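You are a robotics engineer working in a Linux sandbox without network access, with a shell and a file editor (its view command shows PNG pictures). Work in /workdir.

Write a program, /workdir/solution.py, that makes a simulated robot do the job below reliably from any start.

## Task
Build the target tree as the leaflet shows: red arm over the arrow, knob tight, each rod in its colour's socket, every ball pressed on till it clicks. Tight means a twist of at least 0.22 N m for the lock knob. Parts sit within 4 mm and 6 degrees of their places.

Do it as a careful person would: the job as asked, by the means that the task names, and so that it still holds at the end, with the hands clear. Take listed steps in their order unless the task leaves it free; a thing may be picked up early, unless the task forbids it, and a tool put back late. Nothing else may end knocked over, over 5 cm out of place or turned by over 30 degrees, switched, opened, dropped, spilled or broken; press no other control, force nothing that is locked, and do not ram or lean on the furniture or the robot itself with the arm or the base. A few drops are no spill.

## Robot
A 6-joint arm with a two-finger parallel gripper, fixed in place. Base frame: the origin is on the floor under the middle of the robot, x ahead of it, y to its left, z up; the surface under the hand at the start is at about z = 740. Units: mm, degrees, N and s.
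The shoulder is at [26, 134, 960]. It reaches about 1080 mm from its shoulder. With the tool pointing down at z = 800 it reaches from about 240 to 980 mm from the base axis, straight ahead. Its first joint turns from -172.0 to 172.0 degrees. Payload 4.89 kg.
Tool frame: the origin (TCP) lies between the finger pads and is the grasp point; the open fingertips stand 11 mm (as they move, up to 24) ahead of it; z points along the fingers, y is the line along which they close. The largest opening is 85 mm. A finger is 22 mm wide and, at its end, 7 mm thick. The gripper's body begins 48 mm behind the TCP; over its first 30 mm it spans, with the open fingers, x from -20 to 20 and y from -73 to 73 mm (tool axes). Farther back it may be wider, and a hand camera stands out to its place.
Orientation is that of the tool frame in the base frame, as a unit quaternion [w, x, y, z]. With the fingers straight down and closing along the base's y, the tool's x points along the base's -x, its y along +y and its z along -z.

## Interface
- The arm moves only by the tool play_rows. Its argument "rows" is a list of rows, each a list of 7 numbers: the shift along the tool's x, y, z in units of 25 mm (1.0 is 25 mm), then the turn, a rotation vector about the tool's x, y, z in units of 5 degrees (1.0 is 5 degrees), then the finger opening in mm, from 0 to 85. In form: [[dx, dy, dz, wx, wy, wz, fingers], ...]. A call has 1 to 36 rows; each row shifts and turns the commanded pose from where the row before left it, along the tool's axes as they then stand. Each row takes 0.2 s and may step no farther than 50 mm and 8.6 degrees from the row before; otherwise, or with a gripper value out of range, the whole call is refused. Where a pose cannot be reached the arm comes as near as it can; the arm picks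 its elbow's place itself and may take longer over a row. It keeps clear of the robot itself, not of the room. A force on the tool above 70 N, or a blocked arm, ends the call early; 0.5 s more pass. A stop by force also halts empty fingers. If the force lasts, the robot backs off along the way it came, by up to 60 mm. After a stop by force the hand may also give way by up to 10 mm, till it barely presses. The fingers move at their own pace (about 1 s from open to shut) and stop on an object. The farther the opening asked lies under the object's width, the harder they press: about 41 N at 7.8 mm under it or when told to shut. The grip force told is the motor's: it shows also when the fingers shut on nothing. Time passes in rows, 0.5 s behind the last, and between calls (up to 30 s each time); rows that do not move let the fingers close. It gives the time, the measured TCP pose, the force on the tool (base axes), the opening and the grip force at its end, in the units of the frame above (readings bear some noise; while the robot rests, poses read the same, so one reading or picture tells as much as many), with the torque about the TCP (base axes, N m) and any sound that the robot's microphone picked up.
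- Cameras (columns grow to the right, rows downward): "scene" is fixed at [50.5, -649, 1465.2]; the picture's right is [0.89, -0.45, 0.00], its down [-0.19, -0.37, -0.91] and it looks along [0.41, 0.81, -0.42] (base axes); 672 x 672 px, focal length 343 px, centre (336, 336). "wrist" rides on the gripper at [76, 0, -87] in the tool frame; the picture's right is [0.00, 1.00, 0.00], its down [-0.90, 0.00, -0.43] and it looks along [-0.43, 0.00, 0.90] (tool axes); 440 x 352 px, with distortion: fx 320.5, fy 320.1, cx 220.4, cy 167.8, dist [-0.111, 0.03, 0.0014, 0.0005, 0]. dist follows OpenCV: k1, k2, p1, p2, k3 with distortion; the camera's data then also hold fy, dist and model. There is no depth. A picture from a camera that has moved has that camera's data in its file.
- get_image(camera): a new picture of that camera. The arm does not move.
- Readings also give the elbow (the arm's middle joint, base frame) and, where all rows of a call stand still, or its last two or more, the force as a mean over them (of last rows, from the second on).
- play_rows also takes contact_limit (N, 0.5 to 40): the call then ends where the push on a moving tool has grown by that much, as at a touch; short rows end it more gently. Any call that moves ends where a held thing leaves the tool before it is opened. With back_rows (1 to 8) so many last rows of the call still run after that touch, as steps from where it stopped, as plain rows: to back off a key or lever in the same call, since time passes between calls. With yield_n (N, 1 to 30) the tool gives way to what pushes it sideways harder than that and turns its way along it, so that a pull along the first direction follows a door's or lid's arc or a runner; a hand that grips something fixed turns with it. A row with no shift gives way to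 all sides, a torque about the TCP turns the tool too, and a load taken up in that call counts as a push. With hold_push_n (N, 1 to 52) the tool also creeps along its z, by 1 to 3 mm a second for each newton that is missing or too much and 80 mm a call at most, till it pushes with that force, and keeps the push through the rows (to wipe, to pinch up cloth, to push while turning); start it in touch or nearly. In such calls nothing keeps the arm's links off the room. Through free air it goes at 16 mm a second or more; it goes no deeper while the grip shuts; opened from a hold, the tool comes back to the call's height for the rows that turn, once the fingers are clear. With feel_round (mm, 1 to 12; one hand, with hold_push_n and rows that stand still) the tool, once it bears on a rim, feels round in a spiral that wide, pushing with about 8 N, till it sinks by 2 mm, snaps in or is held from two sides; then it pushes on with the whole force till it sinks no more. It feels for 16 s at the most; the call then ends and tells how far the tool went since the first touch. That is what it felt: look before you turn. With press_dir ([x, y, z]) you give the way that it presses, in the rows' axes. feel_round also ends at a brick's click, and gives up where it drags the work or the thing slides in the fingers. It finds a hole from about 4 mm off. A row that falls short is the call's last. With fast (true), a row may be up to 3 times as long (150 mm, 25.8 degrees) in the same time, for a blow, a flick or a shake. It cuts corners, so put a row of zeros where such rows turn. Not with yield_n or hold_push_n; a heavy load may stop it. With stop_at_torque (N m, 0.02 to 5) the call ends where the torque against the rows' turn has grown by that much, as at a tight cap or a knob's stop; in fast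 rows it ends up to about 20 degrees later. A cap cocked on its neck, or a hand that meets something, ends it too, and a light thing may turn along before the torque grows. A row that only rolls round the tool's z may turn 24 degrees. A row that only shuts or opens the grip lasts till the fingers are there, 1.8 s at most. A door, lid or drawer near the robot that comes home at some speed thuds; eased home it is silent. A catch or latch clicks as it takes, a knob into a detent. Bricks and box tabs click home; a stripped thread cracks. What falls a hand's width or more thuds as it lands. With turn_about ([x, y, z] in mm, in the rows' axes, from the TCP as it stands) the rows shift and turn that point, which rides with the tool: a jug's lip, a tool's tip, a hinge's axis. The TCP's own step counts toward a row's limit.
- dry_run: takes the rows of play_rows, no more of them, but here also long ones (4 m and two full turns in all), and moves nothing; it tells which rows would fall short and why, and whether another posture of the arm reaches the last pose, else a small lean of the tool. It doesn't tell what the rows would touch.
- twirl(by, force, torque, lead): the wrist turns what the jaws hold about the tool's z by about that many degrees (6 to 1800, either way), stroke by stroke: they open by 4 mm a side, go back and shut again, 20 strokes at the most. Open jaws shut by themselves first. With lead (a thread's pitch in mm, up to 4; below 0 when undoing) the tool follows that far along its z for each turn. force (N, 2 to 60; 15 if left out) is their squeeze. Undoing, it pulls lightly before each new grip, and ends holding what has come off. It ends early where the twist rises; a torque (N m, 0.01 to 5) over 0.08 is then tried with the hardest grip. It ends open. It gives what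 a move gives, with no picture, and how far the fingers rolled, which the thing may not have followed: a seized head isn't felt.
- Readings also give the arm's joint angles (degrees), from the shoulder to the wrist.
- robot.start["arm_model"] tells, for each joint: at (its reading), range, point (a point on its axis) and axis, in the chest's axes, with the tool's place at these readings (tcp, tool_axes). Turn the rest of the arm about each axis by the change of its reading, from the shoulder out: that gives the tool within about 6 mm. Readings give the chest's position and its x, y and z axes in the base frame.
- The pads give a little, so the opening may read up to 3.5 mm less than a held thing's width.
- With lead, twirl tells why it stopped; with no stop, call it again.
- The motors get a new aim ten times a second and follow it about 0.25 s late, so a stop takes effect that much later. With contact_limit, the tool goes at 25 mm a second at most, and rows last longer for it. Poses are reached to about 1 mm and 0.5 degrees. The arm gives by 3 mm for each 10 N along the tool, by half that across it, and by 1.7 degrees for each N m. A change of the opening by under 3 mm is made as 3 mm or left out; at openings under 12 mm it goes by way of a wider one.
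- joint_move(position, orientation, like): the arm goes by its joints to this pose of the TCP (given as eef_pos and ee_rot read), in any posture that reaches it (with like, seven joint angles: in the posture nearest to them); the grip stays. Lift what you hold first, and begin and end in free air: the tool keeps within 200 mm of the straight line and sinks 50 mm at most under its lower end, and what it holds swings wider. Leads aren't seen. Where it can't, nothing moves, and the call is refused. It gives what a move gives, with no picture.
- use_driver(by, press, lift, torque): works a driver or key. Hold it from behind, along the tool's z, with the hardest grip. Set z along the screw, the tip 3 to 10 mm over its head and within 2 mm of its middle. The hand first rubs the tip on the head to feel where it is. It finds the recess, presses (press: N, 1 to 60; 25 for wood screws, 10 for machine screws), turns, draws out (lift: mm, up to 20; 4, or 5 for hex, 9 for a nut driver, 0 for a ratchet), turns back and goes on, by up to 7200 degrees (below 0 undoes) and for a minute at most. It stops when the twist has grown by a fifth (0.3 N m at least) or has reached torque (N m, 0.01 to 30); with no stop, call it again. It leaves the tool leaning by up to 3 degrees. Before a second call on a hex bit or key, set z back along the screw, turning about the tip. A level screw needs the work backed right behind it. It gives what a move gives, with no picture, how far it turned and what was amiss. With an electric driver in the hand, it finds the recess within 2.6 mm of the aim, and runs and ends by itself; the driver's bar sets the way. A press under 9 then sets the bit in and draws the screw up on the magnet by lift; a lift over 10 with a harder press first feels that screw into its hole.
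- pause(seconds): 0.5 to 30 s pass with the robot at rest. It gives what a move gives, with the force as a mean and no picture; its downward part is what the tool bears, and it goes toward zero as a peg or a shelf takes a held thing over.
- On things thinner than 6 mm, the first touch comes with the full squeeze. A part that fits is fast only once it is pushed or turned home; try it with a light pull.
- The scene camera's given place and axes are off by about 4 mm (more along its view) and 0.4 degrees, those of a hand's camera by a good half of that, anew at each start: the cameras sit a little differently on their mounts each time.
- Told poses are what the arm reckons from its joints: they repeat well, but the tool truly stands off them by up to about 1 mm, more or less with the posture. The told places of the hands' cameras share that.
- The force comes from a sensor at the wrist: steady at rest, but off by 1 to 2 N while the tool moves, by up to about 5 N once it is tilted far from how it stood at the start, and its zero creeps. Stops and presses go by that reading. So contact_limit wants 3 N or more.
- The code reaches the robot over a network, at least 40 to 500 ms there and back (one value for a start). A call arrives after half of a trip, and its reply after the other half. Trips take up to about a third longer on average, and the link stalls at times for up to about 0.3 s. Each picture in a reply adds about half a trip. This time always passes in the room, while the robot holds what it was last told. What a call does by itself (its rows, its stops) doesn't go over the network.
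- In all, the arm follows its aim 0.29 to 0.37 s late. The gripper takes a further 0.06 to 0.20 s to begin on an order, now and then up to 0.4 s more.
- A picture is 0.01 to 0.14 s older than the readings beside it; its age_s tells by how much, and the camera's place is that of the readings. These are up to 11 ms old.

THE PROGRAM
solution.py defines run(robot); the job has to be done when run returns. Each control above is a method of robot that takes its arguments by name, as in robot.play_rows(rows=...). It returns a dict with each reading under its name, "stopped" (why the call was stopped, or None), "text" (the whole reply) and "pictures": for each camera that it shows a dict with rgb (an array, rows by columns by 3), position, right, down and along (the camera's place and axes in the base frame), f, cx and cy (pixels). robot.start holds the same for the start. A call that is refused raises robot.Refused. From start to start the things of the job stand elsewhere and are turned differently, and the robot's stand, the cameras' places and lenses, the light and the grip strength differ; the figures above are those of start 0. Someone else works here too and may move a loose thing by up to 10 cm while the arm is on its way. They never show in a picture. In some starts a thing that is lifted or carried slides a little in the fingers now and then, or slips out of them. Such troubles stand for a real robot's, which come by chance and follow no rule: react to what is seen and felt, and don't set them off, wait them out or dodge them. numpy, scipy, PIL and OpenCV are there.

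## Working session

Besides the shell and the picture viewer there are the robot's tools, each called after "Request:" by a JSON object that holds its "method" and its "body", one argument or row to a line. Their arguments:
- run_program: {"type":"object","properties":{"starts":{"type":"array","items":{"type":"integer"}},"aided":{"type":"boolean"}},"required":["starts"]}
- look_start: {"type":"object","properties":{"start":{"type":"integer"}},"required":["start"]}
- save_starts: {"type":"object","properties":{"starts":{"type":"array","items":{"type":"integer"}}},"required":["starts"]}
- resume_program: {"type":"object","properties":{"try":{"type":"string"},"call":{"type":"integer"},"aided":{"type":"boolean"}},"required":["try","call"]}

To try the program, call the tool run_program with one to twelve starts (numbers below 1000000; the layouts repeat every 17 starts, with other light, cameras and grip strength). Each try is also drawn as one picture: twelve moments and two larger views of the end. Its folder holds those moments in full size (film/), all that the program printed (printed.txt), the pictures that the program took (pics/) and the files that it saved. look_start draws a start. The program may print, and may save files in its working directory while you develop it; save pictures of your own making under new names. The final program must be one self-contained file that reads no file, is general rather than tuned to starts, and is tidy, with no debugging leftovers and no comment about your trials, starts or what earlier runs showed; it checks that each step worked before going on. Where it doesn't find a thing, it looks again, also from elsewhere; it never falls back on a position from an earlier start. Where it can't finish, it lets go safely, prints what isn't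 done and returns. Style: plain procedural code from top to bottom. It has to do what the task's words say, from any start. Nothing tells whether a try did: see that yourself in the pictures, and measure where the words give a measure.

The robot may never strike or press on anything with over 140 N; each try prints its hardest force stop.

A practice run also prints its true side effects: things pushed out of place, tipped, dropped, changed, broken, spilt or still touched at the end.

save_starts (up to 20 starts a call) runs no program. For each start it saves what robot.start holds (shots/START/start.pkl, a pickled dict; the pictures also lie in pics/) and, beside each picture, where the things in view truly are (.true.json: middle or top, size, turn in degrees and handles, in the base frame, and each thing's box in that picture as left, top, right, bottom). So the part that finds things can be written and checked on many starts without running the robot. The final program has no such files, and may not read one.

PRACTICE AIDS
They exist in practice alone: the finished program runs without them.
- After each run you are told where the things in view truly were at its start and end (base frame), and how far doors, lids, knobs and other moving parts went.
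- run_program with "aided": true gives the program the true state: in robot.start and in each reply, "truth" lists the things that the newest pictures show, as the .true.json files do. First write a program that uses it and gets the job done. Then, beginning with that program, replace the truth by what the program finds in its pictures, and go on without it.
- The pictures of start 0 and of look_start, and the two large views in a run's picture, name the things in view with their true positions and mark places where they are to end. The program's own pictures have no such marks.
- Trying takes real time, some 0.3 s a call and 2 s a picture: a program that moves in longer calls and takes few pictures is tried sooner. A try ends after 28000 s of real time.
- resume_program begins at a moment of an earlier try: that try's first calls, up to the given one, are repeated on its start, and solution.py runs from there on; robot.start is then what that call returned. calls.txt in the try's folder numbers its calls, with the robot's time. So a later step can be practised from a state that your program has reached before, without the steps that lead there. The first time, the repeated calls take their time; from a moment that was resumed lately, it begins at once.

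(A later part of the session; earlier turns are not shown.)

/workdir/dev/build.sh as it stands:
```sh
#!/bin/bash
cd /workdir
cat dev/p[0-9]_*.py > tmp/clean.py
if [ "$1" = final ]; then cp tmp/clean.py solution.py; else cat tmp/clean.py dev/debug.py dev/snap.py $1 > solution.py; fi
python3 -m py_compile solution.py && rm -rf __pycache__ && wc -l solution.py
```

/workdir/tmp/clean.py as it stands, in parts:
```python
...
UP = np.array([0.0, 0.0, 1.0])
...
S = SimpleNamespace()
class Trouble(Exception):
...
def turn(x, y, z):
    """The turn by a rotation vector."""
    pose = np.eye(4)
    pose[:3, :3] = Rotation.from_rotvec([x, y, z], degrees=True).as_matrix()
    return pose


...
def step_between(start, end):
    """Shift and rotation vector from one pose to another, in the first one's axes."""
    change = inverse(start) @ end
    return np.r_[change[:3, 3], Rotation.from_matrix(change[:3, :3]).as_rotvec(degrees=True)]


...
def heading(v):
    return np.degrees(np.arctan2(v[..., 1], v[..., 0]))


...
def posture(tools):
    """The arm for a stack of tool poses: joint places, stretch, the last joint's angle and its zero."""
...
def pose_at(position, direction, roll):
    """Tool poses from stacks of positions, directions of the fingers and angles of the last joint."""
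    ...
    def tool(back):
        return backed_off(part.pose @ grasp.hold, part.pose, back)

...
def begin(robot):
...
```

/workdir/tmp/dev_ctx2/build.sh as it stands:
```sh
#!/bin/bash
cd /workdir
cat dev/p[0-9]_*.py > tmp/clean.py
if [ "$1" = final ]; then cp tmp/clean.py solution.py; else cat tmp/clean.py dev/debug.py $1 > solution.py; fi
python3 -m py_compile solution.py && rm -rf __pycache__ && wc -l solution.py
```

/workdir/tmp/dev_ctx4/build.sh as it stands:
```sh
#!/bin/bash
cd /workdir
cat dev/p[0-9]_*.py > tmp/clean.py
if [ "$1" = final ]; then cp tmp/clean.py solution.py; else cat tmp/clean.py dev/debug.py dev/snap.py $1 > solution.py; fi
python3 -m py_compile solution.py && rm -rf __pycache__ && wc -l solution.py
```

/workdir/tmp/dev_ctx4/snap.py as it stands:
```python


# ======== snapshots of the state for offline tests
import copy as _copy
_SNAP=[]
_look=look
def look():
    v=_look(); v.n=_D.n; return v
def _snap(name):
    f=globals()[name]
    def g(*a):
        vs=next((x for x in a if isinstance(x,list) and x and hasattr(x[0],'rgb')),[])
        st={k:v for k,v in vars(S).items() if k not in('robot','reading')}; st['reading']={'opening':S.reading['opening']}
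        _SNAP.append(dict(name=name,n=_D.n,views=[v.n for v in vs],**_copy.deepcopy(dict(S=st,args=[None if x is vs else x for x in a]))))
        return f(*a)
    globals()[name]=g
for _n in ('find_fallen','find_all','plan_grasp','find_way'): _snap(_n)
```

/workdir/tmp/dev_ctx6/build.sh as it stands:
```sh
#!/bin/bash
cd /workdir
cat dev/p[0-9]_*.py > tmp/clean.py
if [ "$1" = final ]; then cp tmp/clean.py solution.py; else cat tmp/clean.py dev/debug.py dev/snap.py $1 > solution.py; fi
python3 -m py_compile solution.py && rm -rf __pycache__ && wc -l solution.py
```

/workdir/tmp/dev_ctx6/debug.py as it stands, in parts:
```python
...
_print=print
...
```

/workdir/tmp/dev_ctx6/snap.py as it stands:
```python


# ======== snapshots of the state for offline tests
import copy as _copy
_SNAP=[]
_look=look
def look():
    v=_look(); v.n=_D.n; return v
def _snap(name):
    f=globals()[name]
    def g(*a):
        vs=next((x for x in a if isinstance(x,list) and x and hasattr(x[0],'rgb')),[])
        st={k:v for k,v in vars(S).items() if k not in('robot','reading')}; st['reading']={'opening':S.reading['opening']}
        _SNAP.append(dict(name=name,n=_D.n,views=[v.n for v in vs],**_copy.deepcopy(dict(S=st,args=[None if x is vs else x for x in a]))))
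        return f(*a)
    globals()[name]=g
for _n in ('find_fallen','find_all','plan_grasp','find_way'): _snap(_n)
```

View /workdir/runs/022_start73/film.png

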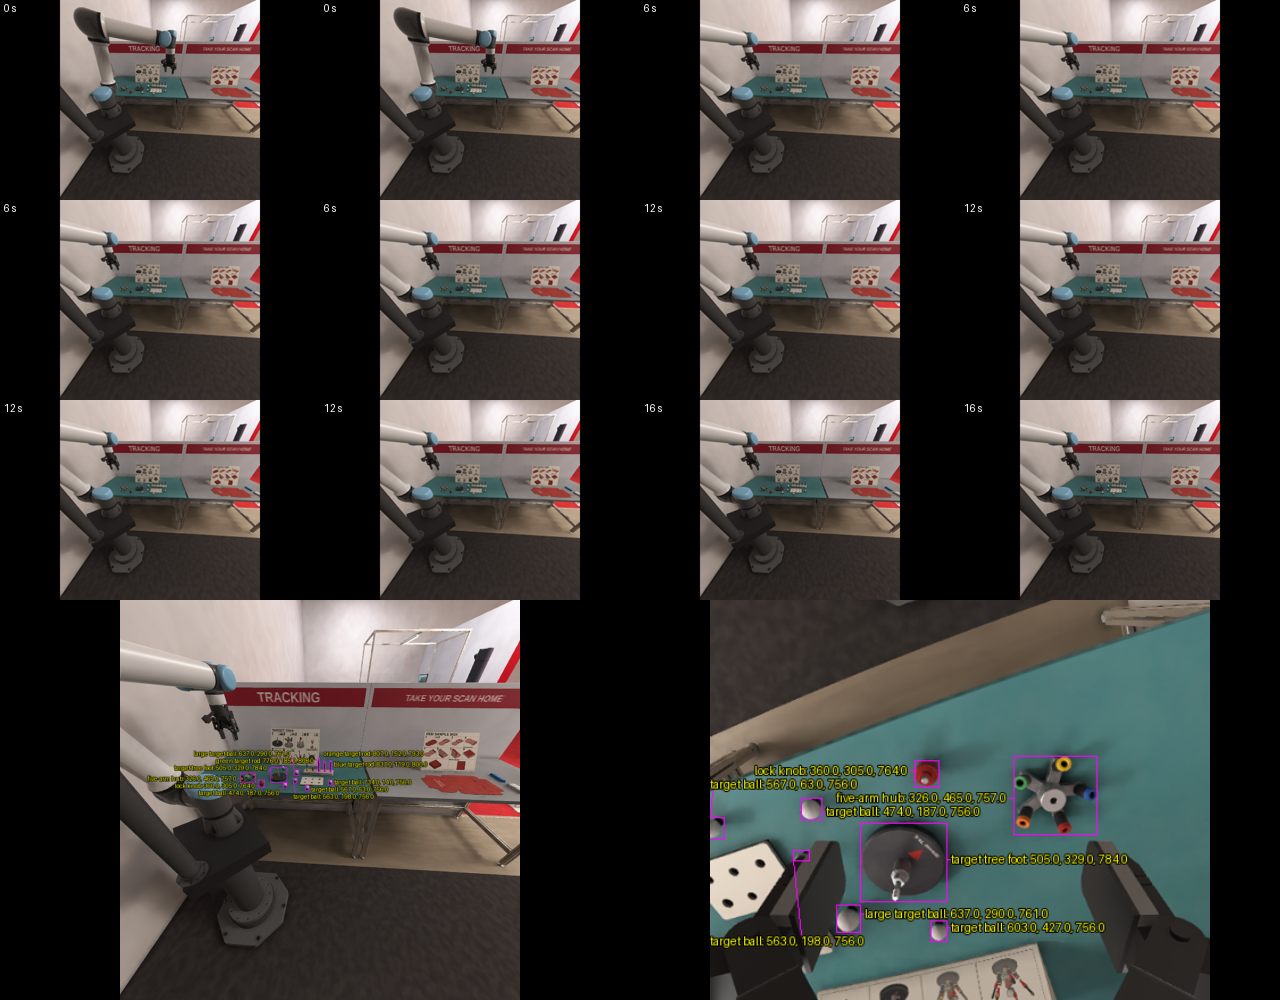

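```bash
cd /workdir; cat > dev/x_mast.py <<'E'

import re
def run(robot):
    begin(robot); out=[]; first=True
    for z in (1080,1200):
      out=[]
      for az in range(-45,106,15):
        d=turn(0,0,az)[:3,0]; a0=heading(S.tool[:3,3]-S.shoulder)
        P=[S.shoulder*(1,1,0)+620*turn(0,0,a)[:3,0]+z*UP for a in np.linspace(a0,az,6)]+[S.shoulder*(1,1,0)+r*d+z*UP for r in np.arange(520,220,-10)]
        P=np.array(P); T=pose_at(P,np.tile(-UP,(len(P),1)),np.zeros(len(P))); TT=[S.tool,*T]
        rows=[[*map(float,step_between(a,b)/(25,25,25,5,5,5)),85.0] for a,b in zip(TT,TT[1:])]
        try: r=robot.dry_run(rows=rows)
        except robot.Refused as e: out.append('R'); continue
        if first and 'body' in r['text']: _print({k:v for k,v in r.items() if k!='text'},r['text'][:260]); first=False
        m=re.search(r'rows? (\d+)',r['text'])
        if m:
            j=posture(T).joints[int(m.group(1))-1]; e=j[4]-j[5]; w=j[1]-j[0]; s=j[5]-S.shoulder
            out.append('%.0f:%.0f'%(heading(s)-90,np.degrees(np.arcsin(np.cross(s,UP)@e/138/425))))
        else: out.append('-')
      _print(z,' '.join(out))
E
dev/build.sh dev/x_mast.py
```

```text
1608 solution.py
```

Request:
{"method": "run_program", "body": {
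  "starts": [73,56,75,80],
  "aided": true
}}

```text
start 73: the program ran to its end; ended at 3 s after 23 calls; force stops 0; side effects: none; picture: runs/023_start73/film.png
truly, at the start (base frame, mm): target tree foot middle [505.0, 329.0, 784.0], turned -114.0 degrees; five-arm hub middle [326.0, 465.0, 757.0], turned 141.0 degrees; blue target rod middle [837.0, 119.0, 800.0], turned -47.0 degrees; green target rod middle [776.0, 185.0, 808.0], turned -47.0 degrees; orange target rod middle [807.0, 152.0, 793.0], turned -47.0 degrees; lock knob middle [360.0, 305.0, 764.0], turned -147.0 degrees; target ball middle [474.0, 187.0, 756.0], turned -14.0 degrees; target ball middle [567.0, 63.0, 756.0], turned 168.0 degrees; target ball middle [734.0, 14.0, 756.0], turned -63.0 degrees; target ball middle [563.0, 198.0, 756.0], turned -67.0 degrees; large target ball middle [637.0, 290.0, 761.0], turned -97.0 degrees; ball holder middle [658.0, 120.0, 745.0], turned -45.0 degrees
truly, at the end (base frame, mm): target tree foot middle [505.0, 329.0, 784.0], turned -114.0 degrees; five-arm hub middle [326.0, 465.0, 757.0], turned 141.0 degrees; red target rod middle [745.0, 218.0, 778.0], turned -47.0 degrees; blue target rod middle [837.0, 119.0, 800.0], turned -47.0 degrees; green target rod middle [776.0, 185.0, 808.0], turned -47.0 degrees; orange target rod middle [807.0, 152.0, 793.0], turned -47.0 degrees; lock knob middle [360.0, 305.0, 764.0], turned -147.0 degrees; target ball middle [474.0, 187.0, 756.0], turned -14.0 degrees; target ball middle [567.0, 63.0, 756.0], turned 168.0 degrees; target ball middle [734.0, 14.0, 756.0], turned -63.0 degrees; target ball middle [563.0, 198.0, 756.0], turned -67.0 degrees; large target ball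 middle [637.0, 290.0, 761.0], turned -97.0 degrees; ball holder middle [658.0, 120.0, 745.0], turned -45.0 degrees
{'stopped': None, 'would fall short': "row 22, 23, 24, 25, 26, 27, 28, 29, 30, 31, 32, 33, 34, 35, 36 (row 22: the arm would meet the robot's body; short by 6.0 mm and 0.0 degrees; another posture of the arm reaches the last pose)", 'truth': [{'name': 'target tree foot', 'centre': [505.0, 329.0, 784.0], 'size': [120.0, 120.0, 87.0], 'yaw': -114.0, 'tilt': 0, 'foot_top_z': [740.0, 827.0]}, {'name': 'five-arm hub', 'centre': [326.0, 465.0, 757.0], 'size': [108.0, 104.0, 33.0], 'yaw': 141.0, 'tilt': 0, 'foot_top_z': [740.0, 773.0]}, {'name': 'blue target rod', 'centre': [837.0, 119.0, 800.0], 'size': [14.0, 14.0, 113.0], 'yaw': -47.0, 'tilt': 0, 'foot_top_z': [744.0, 857.0]}, {'name': 'green target rod', 'centre': [776.0, 185.0, 808.0], 'size': [14.0, 14.0, 128.0], 'yaw': -47.0, 'tilt': 0, 'foot_top_z': [744.0, 872.0]}, {'name': 'orange target rod', 'centre': [807.0, 152.0, 793.0], 'size': [14.0, 14.0, 98.0], 'yaw': -47.0, 'tilt': 0, 'foot_top_z': [744.0, 842.0]}, {'name': 'lock knob', 'centre': [360.0, 305.0, 764.0], 'size': [28.0, 28.0, 48.0], 'yaw': -147.0, 'tilt': 0, 'foot_top_z': [740.0, 788.0]}, {'name': 'target ball', 'centre': [474.0, 187.0, 756.0], 'size': [25.0, 25.0, 32.0], 'yaw': -14.0, 'tilt': 0, 'foot_top_z': [740.0, 772.0]}, {'name': 'target ball', 'centre': [567.0, 63.0, 756.0], 'size': [25.0, 25.0, 32.0], 'yaw': 168.0, 'tilt': 0, 'foot_top_z': [740.0, 772.0]}, {'name': 'target ball', 'centre': [734.0, 14.0, 756.0], 'size': [25.0, 25.0, 32.0], 'yaw': -63.0, 'tilt': 0, 'foot_top_z': [740.0, 772.0]}, {'name': 'target ball', 'centre': [563.0, 198.0, 756.0], 'size': [25.0, 25.0, 32.0], 'yaw': -67.0, 'tilt': 0, 'foot_top_z': [740.0, 772.0]}, {'name':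 'large target ball', 'centre': [637.0, 290.0, 761.0], 'size': [34.0, 34.0, 41.0], 'yaw': -97.0, 'tilt': 0, 'foot_top_z': [740.0, 781.0]}, {'name': 'ball holder', 'centre': [658.0, 120.0, 745.0], 'size': [160.0, 110.0, 10.0], 'yaw': -45.0, 'tilt': 0, 'foot_top_z': [740.0, 750.0]}], 'pictures': {}} would fall short: row 22, 23, 24, 25, 26, 27, 28, 29, 30, 31, 32, 33, 34, 35, 36 (row 22: the arm would meet the robot's body; short by 6.0 mm and 0.0 degrees; another posture of the arm reaches the last pose)
1080 - - - - - - - 39:-20 55:-17 69:-18 86:-12
1200 - - - - - - - 38:-20 54:-18 69:-18 86:-12

start 56: the program ran to its end; ended at 3 s after 23 calls; force stops 0; side effects: none; picture: runs/023_start56/film.png
truly, at the start (base frame, mm): target tree foot middle [505.0, 329.0, 784.0], turned -114.0 degrees; five-arm hub middle [326.0, 465.0, 757.0], turned 141.0 degrees; red target rod middle [745.0, 218.0, 778.0], turned -47.0 degrees; blue target rod middle [837.0, 119.0, 800.0], turned -47.0 degrees; yellow target rod middle [714.0, 251.0, 785.0], turned -47.0 degrees; green target rod middle [776.0, 185.0, 808.0], turned -47.0 degrees; orange target rod middle [807.0, 152.0, 793.0], turned -47.0 degrees; lock knob middle [360.0, 305.0, 764.0], turned -147.0 degrees; target ball middle [474.0, 187.0, 756.0], turned -14.0 degrees; target ball middle [567.0, 63.0, 756.0], turned 168.0 degrees; target ball middle [734.0, 14.0, 756.0], turned -63.0 degrees; target ball middle [603.0, 427.0, 756.0], turned -132.0 degrees; target ball middle [563.0, 198.0, 756.0], turned -67.0 degrees; large target ball middle [637.0, 290.0, 761.0], turned -97.0 degrees; ball holder middle [658.0, 120.0, 745.0], turned -45.0 degrees; rod holder middle [776.0, 185.0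, 752.0], turned -47.0 degrees
truly, at the end (base frame, mm): target tree foot middle [505.0, 329.0, 784.0], turned -114.0 degrees; five-arm hub middle [326.0, 465.0, 757.0], turned 141.0 degrees; red target rod middle [745.0, 218.0, 778.0], turned -47.0 degrees; blue target rod middle [837.0, 119.0, 800.0], turned -47.0 degrees; yellow target rod middle [714.0, 251.0, 785.0], turned -47.0 degrees; green target rod middle [776.0, 185.0, 808.0], turned -47.0 degrees; orange target rod middle [807.0, 152.0, 793.0], turned -47.0 degrees; lock knob middle [360.0, 305.0, 764.0], turned -147.0 degrees; target ball middle [474.0, 187.0, 756.0], turned -14.0 degrees; target ball middle [567.0, 63.0, 756.0], turned 168.0 degrees; target ball middle [734.0, 14.0, 756.0], turned -63.0 degrees; target ball middle [603.0, 427.0, 756.0], turned -132.0 degrees; target ball middle [563.0, 198.0, 756.0], turned -67.0 degrees; large target ball middle [637.0, 290.0, 761.0], turned -97.0 degrees; ball holder middle [658.0, 120.0, 745.0], turned -45.0 degrees; rod holder middle [776.0, 185.0, 752.0], turned -47.0 degrees
oot_top_z': [740.0, 827.0]}, {'name': 'five-arm hub', 'centre': [326.0, 465.0, 757.0], 'size': [108.0, 104.0, 33.0], 'yaw': 141.0, 'tilt': 0, 'foot_top_z': [740.0, 773.0]}, {'name': 'red target rod', 'centre': [745.0, 218.0, 778.0], 'size': [14.0, 14.0, 68.0], 'yaw': -47.0, 'tilt': 0, 'foot_top_z': [744.0, 812.0]}, {'name': 'blue target rod', 'centre': [837.0, 119.0, 800.0], 'size': [14.0, 14.0, 113.0], 'yaw': -47.0, 'tilt': 0, 'foot_top_z': [744.0, 857.0]}, {'name': 'yellow target rod', 'centre': [714.0, 251.0, 785.0], 'size': [14.0, 14.0, 83.0], 'yaw': -47.0, 'tilt': 0, 'foot_top_z': [744.0, 827.0]}, {'name': 'green target rod', 'centre': [776.0, 185.0, 808.0], 'size':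 [14.0, 14.0, 128.0], 'yaw': -47.0, 'tilt': 0, 'foot_top_z': [744.0, 872.0]}, {'name': 'orange target rod', 'centre': [807.0, 152.0, 793.0], 'size': [14.0, 14.0, 98.0], 'yaw': -47.0, 'tilt': 0, 'foot_top_z': [744.0, 842.0]}, {'name': 'lock knob', 'centre': [360.0, 305.0, 764.0], 'size': [28.0, 28.0, 48.0], 'yaw': -147.0, 'tilt': 0, 'foot_top_z': [740.0, 788.0]}, {'name': 'target ball', 'centre': [474.0, 187.0, 756.0], 'size': [25.0, 25.0, 32.0], 'yaw': -14.0, 'tilt': 0, 'foot_top_z': [740.0, 772.0]}, {'name': 'target ball', 'centre': [567.0, 63.0, 756.0], 'size': [25.0, 25.0, 32.0], 'yaw': 168.0, 'tilt': 0, 'foot_top_z': [740.0, 772.0]}, {'name': 'target ball', 'centre': [734.0, 14.0, 756.0], 'size': [25.0, 25.0, 32.0], 'yaw': -63.0, 'tilt': 0, 'foot_top_z': [740.0, 772.0]}, {'name': 'target ball', 'centre': [603.0, 427.0, 756.0], 'size': [25.0, 25.0, 32.0], 'yaw': -132.0, 'tilt': 0, 'foot_top_z': [740.0, 772.0]}, {'name': 'target ball', 'centre': [563.0, 198.0, 756.0], 'size': [25.0, 25.0, 32.0], 'yaw': -67.0, 'tilt': 0, 'foot_top_z': [740.0, 772.0]}, {'name': 'large target ball', 'centre': [637.0, 290.0, 761.0], 'size': [34.0, 34.0, 41.0], 'yaw': -97.0, 'tilt': 0, 'foot_top_z': [740.0, 781.0]}, {'name': 'ball holder', 'centre': [658.0, 120.0, 745.0], 'size': [160.0, 110.0, 10.0], 'yaw': -45.0, 'tilt': 0, 'foot_top_z': [740.0, 750.0]}, {'name': 'rod holder', 'centre': [776.0, 185.0, 752.0], 'size': [230.0, 60.0, 24.0], 'yaw': -47.0, 'tilt': 0, 'foot_top_z': [740.0, 764.0]}], 'pictures': {}} would fall short: row 22, 23, 24, 25, 26, 27, 28, 29, 30, 31, 32, 33, 34, 35, 36 (row 22: the arm would meet the robot's body; short by 6.0 mm and 0.0 degrees; another posture of the arm reaches the last pose)
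1080 - - - - - - - 39:-20 55:-17 69:-18 86:-12
1200 - - - - - - - 38:-20 54:-18 69:-18 86:-12

start 75: the program ran to its end; ended at 10 s after 23 calls; force stops 0; side effects: none; picture: runs/023_start75/film.png
truly, at the start (base frame, mm): target tree foot middle [625.0, 486.0, 784.0], turned -145.0 degrees; five-arm hub middle [346.0, 502.0, 757.0], turned 66.0 degrees; blue target rod middle [908.0, 204.0, 800.0], turned -48.0 degrees; yellow target rod middle [787.0, 337.0, 785.0], turned -48.0 degrees; green target rod middle [847.0, 270.0, 808.0], turned -48.0 degrees; orange target rod middle [877.0, 237.0, 793.0], turned -48.0 degrees; lock knob middle [541.0, 559.0, 764.0], turned -29.0 degrees; target ball middle [625.0, 170.0, 756.0], turned 88.0 degrees; large target ball middle [694.0, 318.0, 761.0], turned -61.0 degrees; ball holder middle [693.0, 226.0, 745.0], turned -45.0 degrees
truly, at the end (base frame, mm): target tree foot middle [625.0, 486.0, 784.0], turned -145.0 degrees; five-arm hub middle [346.0, 502.0, 757.0], turned 66.0 degrees; red target rod middle [817.0, 304.0, 778.0], turned -48.0 degrees; blue target rod middle [908.0, 204.0, 800.0], turned -48.0 degrees; yellow target rod middle [787.0, 337.0, 785.0], turned -48.0 degrees; green target rod middle [847.0, 270.0, 808.0], turned -48.0 degrees; orange target rod middle [877.0, 237.0, 793.0], turned -48.0 degrees; lock knob middle [541.0, 559.0, 764.0], turned -29.0 degrees; target ball middle [990.0, 338.0, 756.0], turned -63.0 degrees; target ball middle [625.0, 170.0, 756.0], turned 88.0 degrees; large target ball middle [694.0, 318.0, 761.0], turned -61.0 degrees; ball holder middle [693.0, 226.0, 745.0], turned -45.0 degrees
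{'stopped': None, 'would fall short': "row 22, 23, 24, 25, 26, 27, 28, 29, 30, 31, 32, 33, 34, 35, 36 (row 22: the arm would meet the robot's body; short by 5.0 mm and 0.0 degrees; another posture of the arm reaches the last pose)", 'truth': [{'name': 'target tree foot', 'centre': [625.0, 486.0, 784.0], 'size': [120.0, 120.0, 87.0], 'yaw': -145.0, 'tilt': 0, 'foot_top_z': [740.0, 827.0]}, {'name': 'five-arm hub', 'centre': [346.0, 502.0, 757.0], 'size': [108.0, 104.0, 33.0], 'yaw': 66.0, 'tilt': 0, 'foot_top_z': [740.0, 773.0]}, {'name': 'blue target rod', 'centre': [908.0, 204.0, 800.0], 'size': [14.0, 14.0, 113.0], 'yaw': -48.0, 'tilt': 0, 'foot_top_z': [744.0, 857.0]}, {'name': 'yellow target rod', 'centre': [787.0, 337.0, 785.0], 'size': [14.0, 14.0, 83.0], 'yaw': -48.0, 'tilt': 0, 'foot_top_z': [744.0, 827.0]}, {'name': 'green target rod', 'centre': [847.0, 270.0, 808.0], 'size': [14.0, 14.0, 128.0], 'yaw': -48.0, 'tilt': 0, 'foot_top_z': [744.0, 872.0]}, {'name': 'orange target rod', 'centre': [877.0, 237.0, 793.0], 'size': [14.0, 14.0, 98.0], 'yaw': -48.0, 'tilt': 0, 'foot_top_z': [744.0, 842.0]}, {'name': 'lock knob', 'centre': [541.0, 559.0, 764.0], 'size': [28.0, 28.0, 48.0], 'yaw': -29.0, 'tilt': 0, 'foot_top_z': [740.0, 788.0]}, {'name': 'target ball', 'centre': [625.0, 170.0, 756.0], 'size': [25.0, 25.0, 32.0], 'yaw': 88.0, 'tilt': 0, 'foot_top_z': [740.0, 772.0]}, {'name': 'large target ball', 'centre': [694.0, 318.0, 761.0], 'size': [34.0, 34.0, 41.0], 'yaw': -61.0, 'tilt': 0, 'foot_top_z': [740.0, 781.0]}, {'name': 'ball holder', 'centre': [693.0, 226.0, 745.0], 'size': [160.0, 110.0, 10.0], 'yaw': -45.0, 'tilt': 0, 'foot_top_z': [740.0, 750.0]}], 'pictures': {}} would fall short: row 22, 23, 24, 25, 26, 27, 28, 29, 30, 31, 32, 33, 34, 35, 36 (row 22: the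 arm would meet the robot's body; short by 5.0 mm and 0.0 degrees; another posture of the arm reaches the last pose)
1080 - - - - - - - 39:-20 55:-17 69:-18 86:-12
1200 - - - - - - - 38:-20 54:-18 69:-18 86:-12

start 80: the program ran to its end; ended at 4 s after 23 calls; force stops 0; side effects: none; picture: runs/023_start80/film.png
truly, at the start (base frame, mm): target tree foot middle [615.0, 466.0, 784.0], turned 62.0 degrees; five-arm hub middle [456.0, 380.0, 757.0], turned -89.0 degrees; red target rod middle [774.0, 329.0, 778.0], turned -45.0 degrees; blue target rod middle [870.0, 234.0, 800.0], turned -45.0 degrees; yellow target rod middle [742.0, 361.0, 785.0], turned -45.0 degrees; green target rod middle [806.0, 297.0, 808.0], turned -45.0 degrees; orange target rod middle [838.0, 265.0, 793.0], turned -45.0 degrees; lock knob middle [514.0, 275.0, 764.0], turned -32.0 degrees; target ball middle [787.0, 89.0, 756.0], turned -107.0 degrees; target ball middle [766.0, 253.0, 756.0], turned -142.0 degrees; target ball middle [812.0, 178.0, 756.0], turned -90.0 degrees; target ball middle [683.0, 112.0, 756.0], turned -127.0 degrees; target ball middle [578.0, 215.0, 756.0], turned -175.0 degrees; large target ball middle [949.0, 251.0, 761.0], turned 12.0 degrees
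truly, at the end (base frame, mm): target tree foot middle [615.0, 466.0, 784.0], turned 62.0 degrees; five-arm hub middle [456.0, 380.0, 757.0], turned -89.0 degrees; red target rod middle [774.0, 329.0, 778.0], turned -45.0 degrees; blue target rod middle [870.0, 234.0, 800.0], turned -45.0 degrees; yellow target rod middle [742.0, 361.0, 785.0], turned -45.0 degrees; green target rod middle [806.0, 297.0, 808.0], turned -45.0 degrees; orange target rod middle [838.0, 265.0, 793.0], turned -45.0 degrees; lock knob middle [514.0, 275.0, 764.0], turned -32.0 degrees; target ball middle [787.0, 89.0, 756.0], turned -107.0 degrees; target ball middle [766.0, 253.0, 756.0], turned -142.0 degrees; target ball middle [812.0, 178.0, 756.0], turned -90.0 degrees; target ball middle [683.0, 112.0, 756.0], turned -127.0 degrees; target ball middle [578.0, 215.0, 756.0], turned -175.0 degrees; large target ball middle [949.0, 251.0, 761.0], turned 12.0 degrees
31, 32, 33, 34, 35, 36 (row 22: the arm would meet the robot's body; short by 6.0 mm and 0.0 degrees; another posture of the arm reaches the last pose)", 'truth': [{'name': 'target tree foot', 'centre': [615.0, 466.0, 784.0], 'size': [120.0, 120.0, 87.0], 'yaw': 62.0, 'tilt': 0, 'foot_top_z': [740.0, 827.0]}, {'name': 'five-arm hub', 'centre': [456.0, 380.0, 757.0], 'size': [108.0, 104.0, 33.0], 'yaw': -89.0, 'tilt': 0, 'foot_top_z': [740.0, 773.0]}, {'name': 'red target rod', 'centre': [774.0, 329.0, 778.0], 'size': [14.0, 14.0, 68.0], 'yaw': -45.0, 'tilt': 0, 'foot_top_z': [744.0, 812.0]}, {'name': 'blue target rod', 'centre': [870.0, 234.0, 800.0], 'size': [14.0, 14.0, 113.0], 'yaw': -45.0, 'tilt': 0, 'foot_top_z': [744.0, 857.0]}, {'name': 'yellow target rod', 'centre': [742.0, 361.0, 785.0], 'size': [14.0, 14.0, 83.0],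 'yaw': -45.0, 'tilt': 0, 'foot_top_z': [744.0, 827.0]}, {'name': 'green target rod', 'centre': [806.0, 297.0, 808.0], 'size': [14.0, 14.0, 128.0], 'yaw': -45.0, 'tilt': 0, 'foot_top_z': [744.0, 872.0]}, {'name': 'orange target rod', 'centre': [838.0, 265.0, 793.0], 'size': [14.0, 14.0, 98.0], 'yaw': -45.0, 'tilt': 0, 'foot_top_z': [744.0, 842.0]}, {'name': 'lock knob', 'centre': [514.0, 275.0, 764.0], 'size': [28.0, 28.0, 48.0], 'yaw': -32.0, 'tilt': 0, 'foot_top_z': [740.0, 788.0]}, {'name': 'target ball', 'centre': [787.0, 89.0, 756.0], 'size': [25.0, 25.0, 32.0], 'yaw': -107.0, 'tilt': 0, 'foot_top_z': [740.0, 772.0]}, {'name': 'target ball', 'centre': [766.0, 253.0, 756.0], 'size': [25.0, 25.0, 32.0], 'yaw': -142.0, 'tilt': 0, 'foot_top_z': [740.0, 772.0]}, {'name': 'target ball', 'centre': [812.0, 178.0, 756.0], 'size': [25.0, 25.0, 32.0], 'yaw': -90.0, 'tilt': 0, 'foot_top_z': [740.0, 772.0]}, {'name': 'target ball', 'centre': [683.0, 112.0, 756.0], 'size': [25.0, 25.0, 32.0], 'yaw': -127.0, 'tilt': 0, 'foot_top_z': [740.0, 772.0]}, {'name': 'target ball', 'centre': [578.0, 215.0, 756.0], 'size': [25.0, 25.0, 32.0], 'yaw': -175.0, 'tilt': 0, 'foot_top_z': [740.0, 772.0]}, {'name': 'large target ball', 'centre': [949.0, 251.0, 761.0], 'size': [34.0, 34.0, 41.0], 'yaw': 12.0, 'tilt': 0, 'foot_top_z': [740.0, 781.0]}], 'pictures': {}} would fall short: row 22, 23, 24, 25, 26, 27, 28, 29, 30, 31, 32, 33, 34, 35, 36 (row 22: the arm would meet the robot's body; short by 6.0 mm and 0.0 degrees; another posture of the arm reaches the last pose)
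1080 - - - - - - - 39:-20 55:-17 69:-18 86:-12
1200 - - - - - - - 38:-20 54:-18 69:-18 86:-12
```

```bash
cd /workdir && ls && ls dev && wc -l dev/p*.py
```

```text
dev
pics
runs
shots
solution.py
start0
tmp
base.py
build.sh
cam.py
collect.py
data.py
debug.py
ed.py
explore1.py
explore2.py
explore3.py
explore4.py
explore5.py
explore6.py
explore7.py
explore8.py
hist.py
hubfit.py
lib.py
mkresume.py
mont.py
p1_model.py
p2_vision.py
p3_motion.py
p4_job.py
replay.py
replay2.py
rods.py
snap.py
t_all.py
t_arrow.py
t_bundle.py
t_col.py
t_fallen.py
t_find.py
t_fit.py
t_held.py
t_lie.py
t_model.py
t_nudge.py
t_plan.py
t_survey.py
t_table.py
x_drop.py
x_drop2.py
x_mast.py
  243 dev/p1_model.py
  447 dev/p2_vision.py
  184 dev/p3_motion.py
  620 dev/p4_job.py
 1494 total
```

```bash
cd /workdir && cat dev/p3_motion.py
```

```text
# ---------------------------------------------------------------- the arm and its clearance

def posture(tools):
    """The arm for a stack of tool poses: joint places, stretch, the last joint's angle and its zero."""
    z = tools[:, :3, 2]
    wrist = tools[:, :3, 3] - 242 * z - S.shoulder
    swing = np.radians(heading(wrist)) - np.arcsin(134 / np.maximum(length(wrist[:, :2]), 135))
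    out = np.column_stack([np.cos(swing), np.sin(swing), 0 * swing])
    side = np.cross(UP, out)
    link = unit(np.cross(z, side))
    forearm = wrist - 100 * link - 134 * side
    stretch = length(forearm)
    rise = (np.arctan2(forearm[:, 2], (forearm * out).sum(1))
            + np.arccos(np.clip((425 ** 2 + stretch ** 2 - 392 ** 2) / (850 * stretch), -1, 1)))
    elbow = 425 * (np.cos(rise)[:, None] * out + np.sin(rise)[:, None] * UP)
    roll = np.degrees(np.arctan2((tools[:, :3, 1] * link).sum(1), -(tools[:, :3, 0] * link).sum(1)))
    joints = [wrist, wrist - 100 * link, forearm + 7 * side, elbow + 7 * side, elbow + 138 * side, 138 * side]
    reachable = (stretch > 200) & (stretch < 811) & (abs(roll) < 170) & (abs((z * side).sum(1)) < 0.9)
    return SimpleNamespace(joints=np.stack(joints, 1) + S.shoulder, stretch=stretch, roll=roll, zero=-link,
                           reachable=reachable)


def hand_spheres(opening):
    """Spheres (x, y, z, radius) that cover the hand; the bulky ones include some margin."""
    gap, tip = opening / 2, fingertip(opening)
    finger = [(x, gap + 3.5, tip - z, 3.5) for x in (-7.5, 0, 7.5) for z in (3.5, 10.5, 17.5)]
    finger += [(x, gap + 7.5, tip - z, 7.5) for x in (-4.5, 4.5) for z in (25, 34)]
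    finger += [(x, gap + 12, tip - 50, 12) for x in (-9, 9)]
    finger += [(0, gap + 22, tip - 44, 16), (0, gap / 2 + 40, tip - 66, 19), (0, 52, -78, 24)]
    finger += [(x, gap / 2 + 16, -52, 13) for x in (-9, 9)] + [(0, 24, -80, 28)]
    body = [(0, 0, -70, 22), (0, 0, -105, 44), (0, 0, -145, 46), (0, 0, -190, 48),
            (80, 0, -103, 35), (50, 0, -130, 35), (-55, 0, -135, 35)]
    return np.array([(x, side * y, z, radius) for x, y, z, radius in finger for side in (-1, 1)] + body)


def clearance(tools, spheres, solids):
    """For each tool pose, the gap between these spheres or the arm and all things; -100 out of reach."""
    arm = posture(tools)
    links = [arm.joints[:, a] + share * (arm.joints[:, b] - arm.joints[:, a])
             for a, b, count in ((0, 1, 2), (1, 2, 2), (2, 3, 7), (4, 5, 6)) for share in np.arange(count) / count]
    points = np.concatenate([apply(tools, spheres[:, :3]), np.stack(links, 1)], 1)
    radii = np.r_[spheres[:, 3], np.full(len(links), 68)]
    over_table = (points[..., 2] - radii).min(1) - TABLE_HEIGHT
    gaps = np.where(arm.reachable, 2 * over_table - 1, -100)        # the table's place is known best
    for index in np.flatnonzero(gaps > 0):
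        gaps[index] = min(gaps[index], (distances(points[index], solids, S.boxes[1:]) - radii).min())
    return gaps


def pose_at(position, direction, roll):
    """Tool poses from stacks of positions, directions of the fingers and angles of the last joint."""
    tools = np.tile(np.eye(4), (len(position), 1, 1))
    tools[:, :3, 2], tools[:, :3, 3] = unit(direction), position
    tools[:, :3, 0] = posture(tools).zero
    tools[:, :3, 1] = np.cross(tools[:, :3, 2], tools[:, :3, 0])
    return tools @ np.array([turn(0, 0, angle) for angle in roll])


def glide(start, end):
    """Poses a row apart from start to end, with the last joint staying inside its range."""
    ends = np.array([start, end])
    roll = posture(ends).roll
    angle = max(abs(roll[1] - roll[0]), length(step_between(start, end)[3:]))
    count = int(max(length(end[:3, 3] - start[:3, 3]) / 40, angle / 7.5)) + 1
    while True:
        shares = np.linspace(0, 1, count + 1)
        blend = np.column_stack([1 - shares, shares])
        poses = pose_at(blend @ ends[:, :3, 3], blend @ ends[:, :3, 2], blend @ roll)
        if count > 90 or all(length(step_between(a, b)[3:]) < 8.4 for a, b in zip(poses, poses[1:])):
            return poses
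        count += 1 + count // 5


def outward(point):
    return unit((point - S.shoulder) * (1, 1, 0))


def climbs(tool, height):
    """Ways from a pose up to a height: straight, slanting toward the robot, or off to a side first."""
    up, out = UP * max(height - tool[2, 3], 0), outward(tool[:3, 3])
    ways = [[up - inward * out] for inward in (0, 80, 200)] + [[side, side + up] for side in 90 * SPINS[::6, :3, :3] @ out]
    roll = posture(tool[None]).roll
    return [[tool] + [pose_at(tool[None, :3, 3] + offset, tool[None, :3, 2], roll)[0] for offset in way] for way in ways]


def room_along(poses, ends, end_gaps, spheres, solids):
    """The least gap along a leg. Near the ends of the whole way, gaps as small as theirs do not count."""
    tried = np.concatenate([poses[1:], (poses[:-1] + 2 * poses[1:]) / 3, (2 * poses[:-1] + poses[1:]) / 3])
    off = length(tried[:, None, :3, 3] - ends[:, :3, 3]) + 100 * length(tried[:, None, :3, 0] - ends[:, :3, 0])
    gaps = clearance(tried, spheres, solids)
    return gaps[gaps < (end_gaps - 1 + off / 8).min(1)].min(initial=np.inf)


def find_way(goal):
    """The shortest of some ways over the things on the table that keeps clear of them, as a list of legs."""
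    spheres, solids = hand_spheres(S.reading["opening"] if S.held else S.opening), solids_but(S.held)
    if S.held:
        spheres = np.vstack([spheres, filling(placed(S.held.model, S.held.in_hand))])
    ends = np.array([S.tool, goal])
    end_gaps = clearance(ends, spheres, solids)
    if end_gaps[1] < 0:
        raise Trouble("there is no room for the hand where it should go")
    ways = [ends] + [np.array(first + last[::-1]) for height in ends[:, 2, 3].min() + np.r_[20:200:30, 220:420:60]
                     for first, last in product(climbs(S.tool, height), climbs(goal, height))]
    ways.sort(key=lambda way: length(np.diff(way[:, :3, 3], axis=0)).sum() + way[:, 2, 3].max() + 50 * len(way))
    tried = {}
    for margin, way in product((22, 10, 3, 0), ways):
        legs = []
        for start, end in zip(way, way[1:]):
            key = start.tobytes() + end.tobytes()
            if key not in tried:
                poses = glide(start, end)
                tried[key] = poses, room_along(poses, ends, end_gaps, spheres, solids)
            poses, room = tried[key]
            if room < margin:
                break
            if length(step_between(start, end)) > 0.01:
                legs.append(poses[1:])
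        else:
            return legs
    raise Trouble("no clear way was found for the hand")


# ---------------------------------------------------------------- moving

def note(reply):
    """Takes over the readings of a reply, and notices a click or the loss of the held part."""
    S.reading, S.tool = reply, shift(*reply["eef_pos"])
    S.tool[:3, :3] = Rotation.from_quat(np.roll(reply["ee_rot"], -1)).as_matrix()
    part = S.held
    if part:
        part.pose = S.tool @ part.in_hand
        part.clicked |= "snap" in reply["text"]
        if reply["opening"] < part.widths[0] - 5 or "left the tool" in (reply["stopped"] or ""):
            S.held, part.pose, S.spilt = None, None, True
            raise Trouble(f"the {part.name} slipped out of the fingers")
    return reply


def play(steps, **options):
    """Plays steps (mm and degrees in the tool's axes); gives the last reply, whether stopped or not."""
    rows = [[*map(float, np.asarray(step) / (25, 25, 25, 5, 5, 5)), S.opening] for step in steps]
    for first in range(0, len(rows), 36):
        if note(S.robot.play_rows(rows=rows[first:first + 36], **options))["stopped"]:
            break
    return S.reading


def straight(goal, stride=20, **options):
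    """Moves the tool in a straight line; tells if it got there without a stop."""
    step = step_between(S.tool, goal)
    count = int(max(length(step[:3]) / stride, length(step[3:]) / 6)) + 1
    poses = [S.tool @ twist(step * k / count) for k in range(count + 1)]
    return not play([step_between(a, b) for a, b in zip(poses, poses[1:])], **options)["stopped"]


def travel(goal):
    """Takes the hand to a pose through free air."""
    steps, last = [], S.tool
    for leg in find_way(goal):
        for pose in leg:
            steps.append(step_between(last, pose))
            last = pose
        steps.append(STILL)
    if play(steps)["stopped"]:
        raise Trouble("the arm was stopped on its way: " + S.reading["stopped"])
    if length(step_between(S.tool, goal)) > 15:
        raise Trouble("the arm did not get where it should")


def set_fingers(opening):
    S.opening = float(opening)
    return play([STILL])["opening"]


def press(direction, force, rows, **options):
    """Pushes along a direction of the room with a force, standing still otherwise."""
    return play([STILL] * rows, hold_push_n=force, press_dir=list(map(float, direction @ S.tool[:3, :3])), **options)


def look():
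    return make_view(S.robot.get_image(camera="wrist")["pictures"]["wrist"], S.tool, S.reading["opening"])
```

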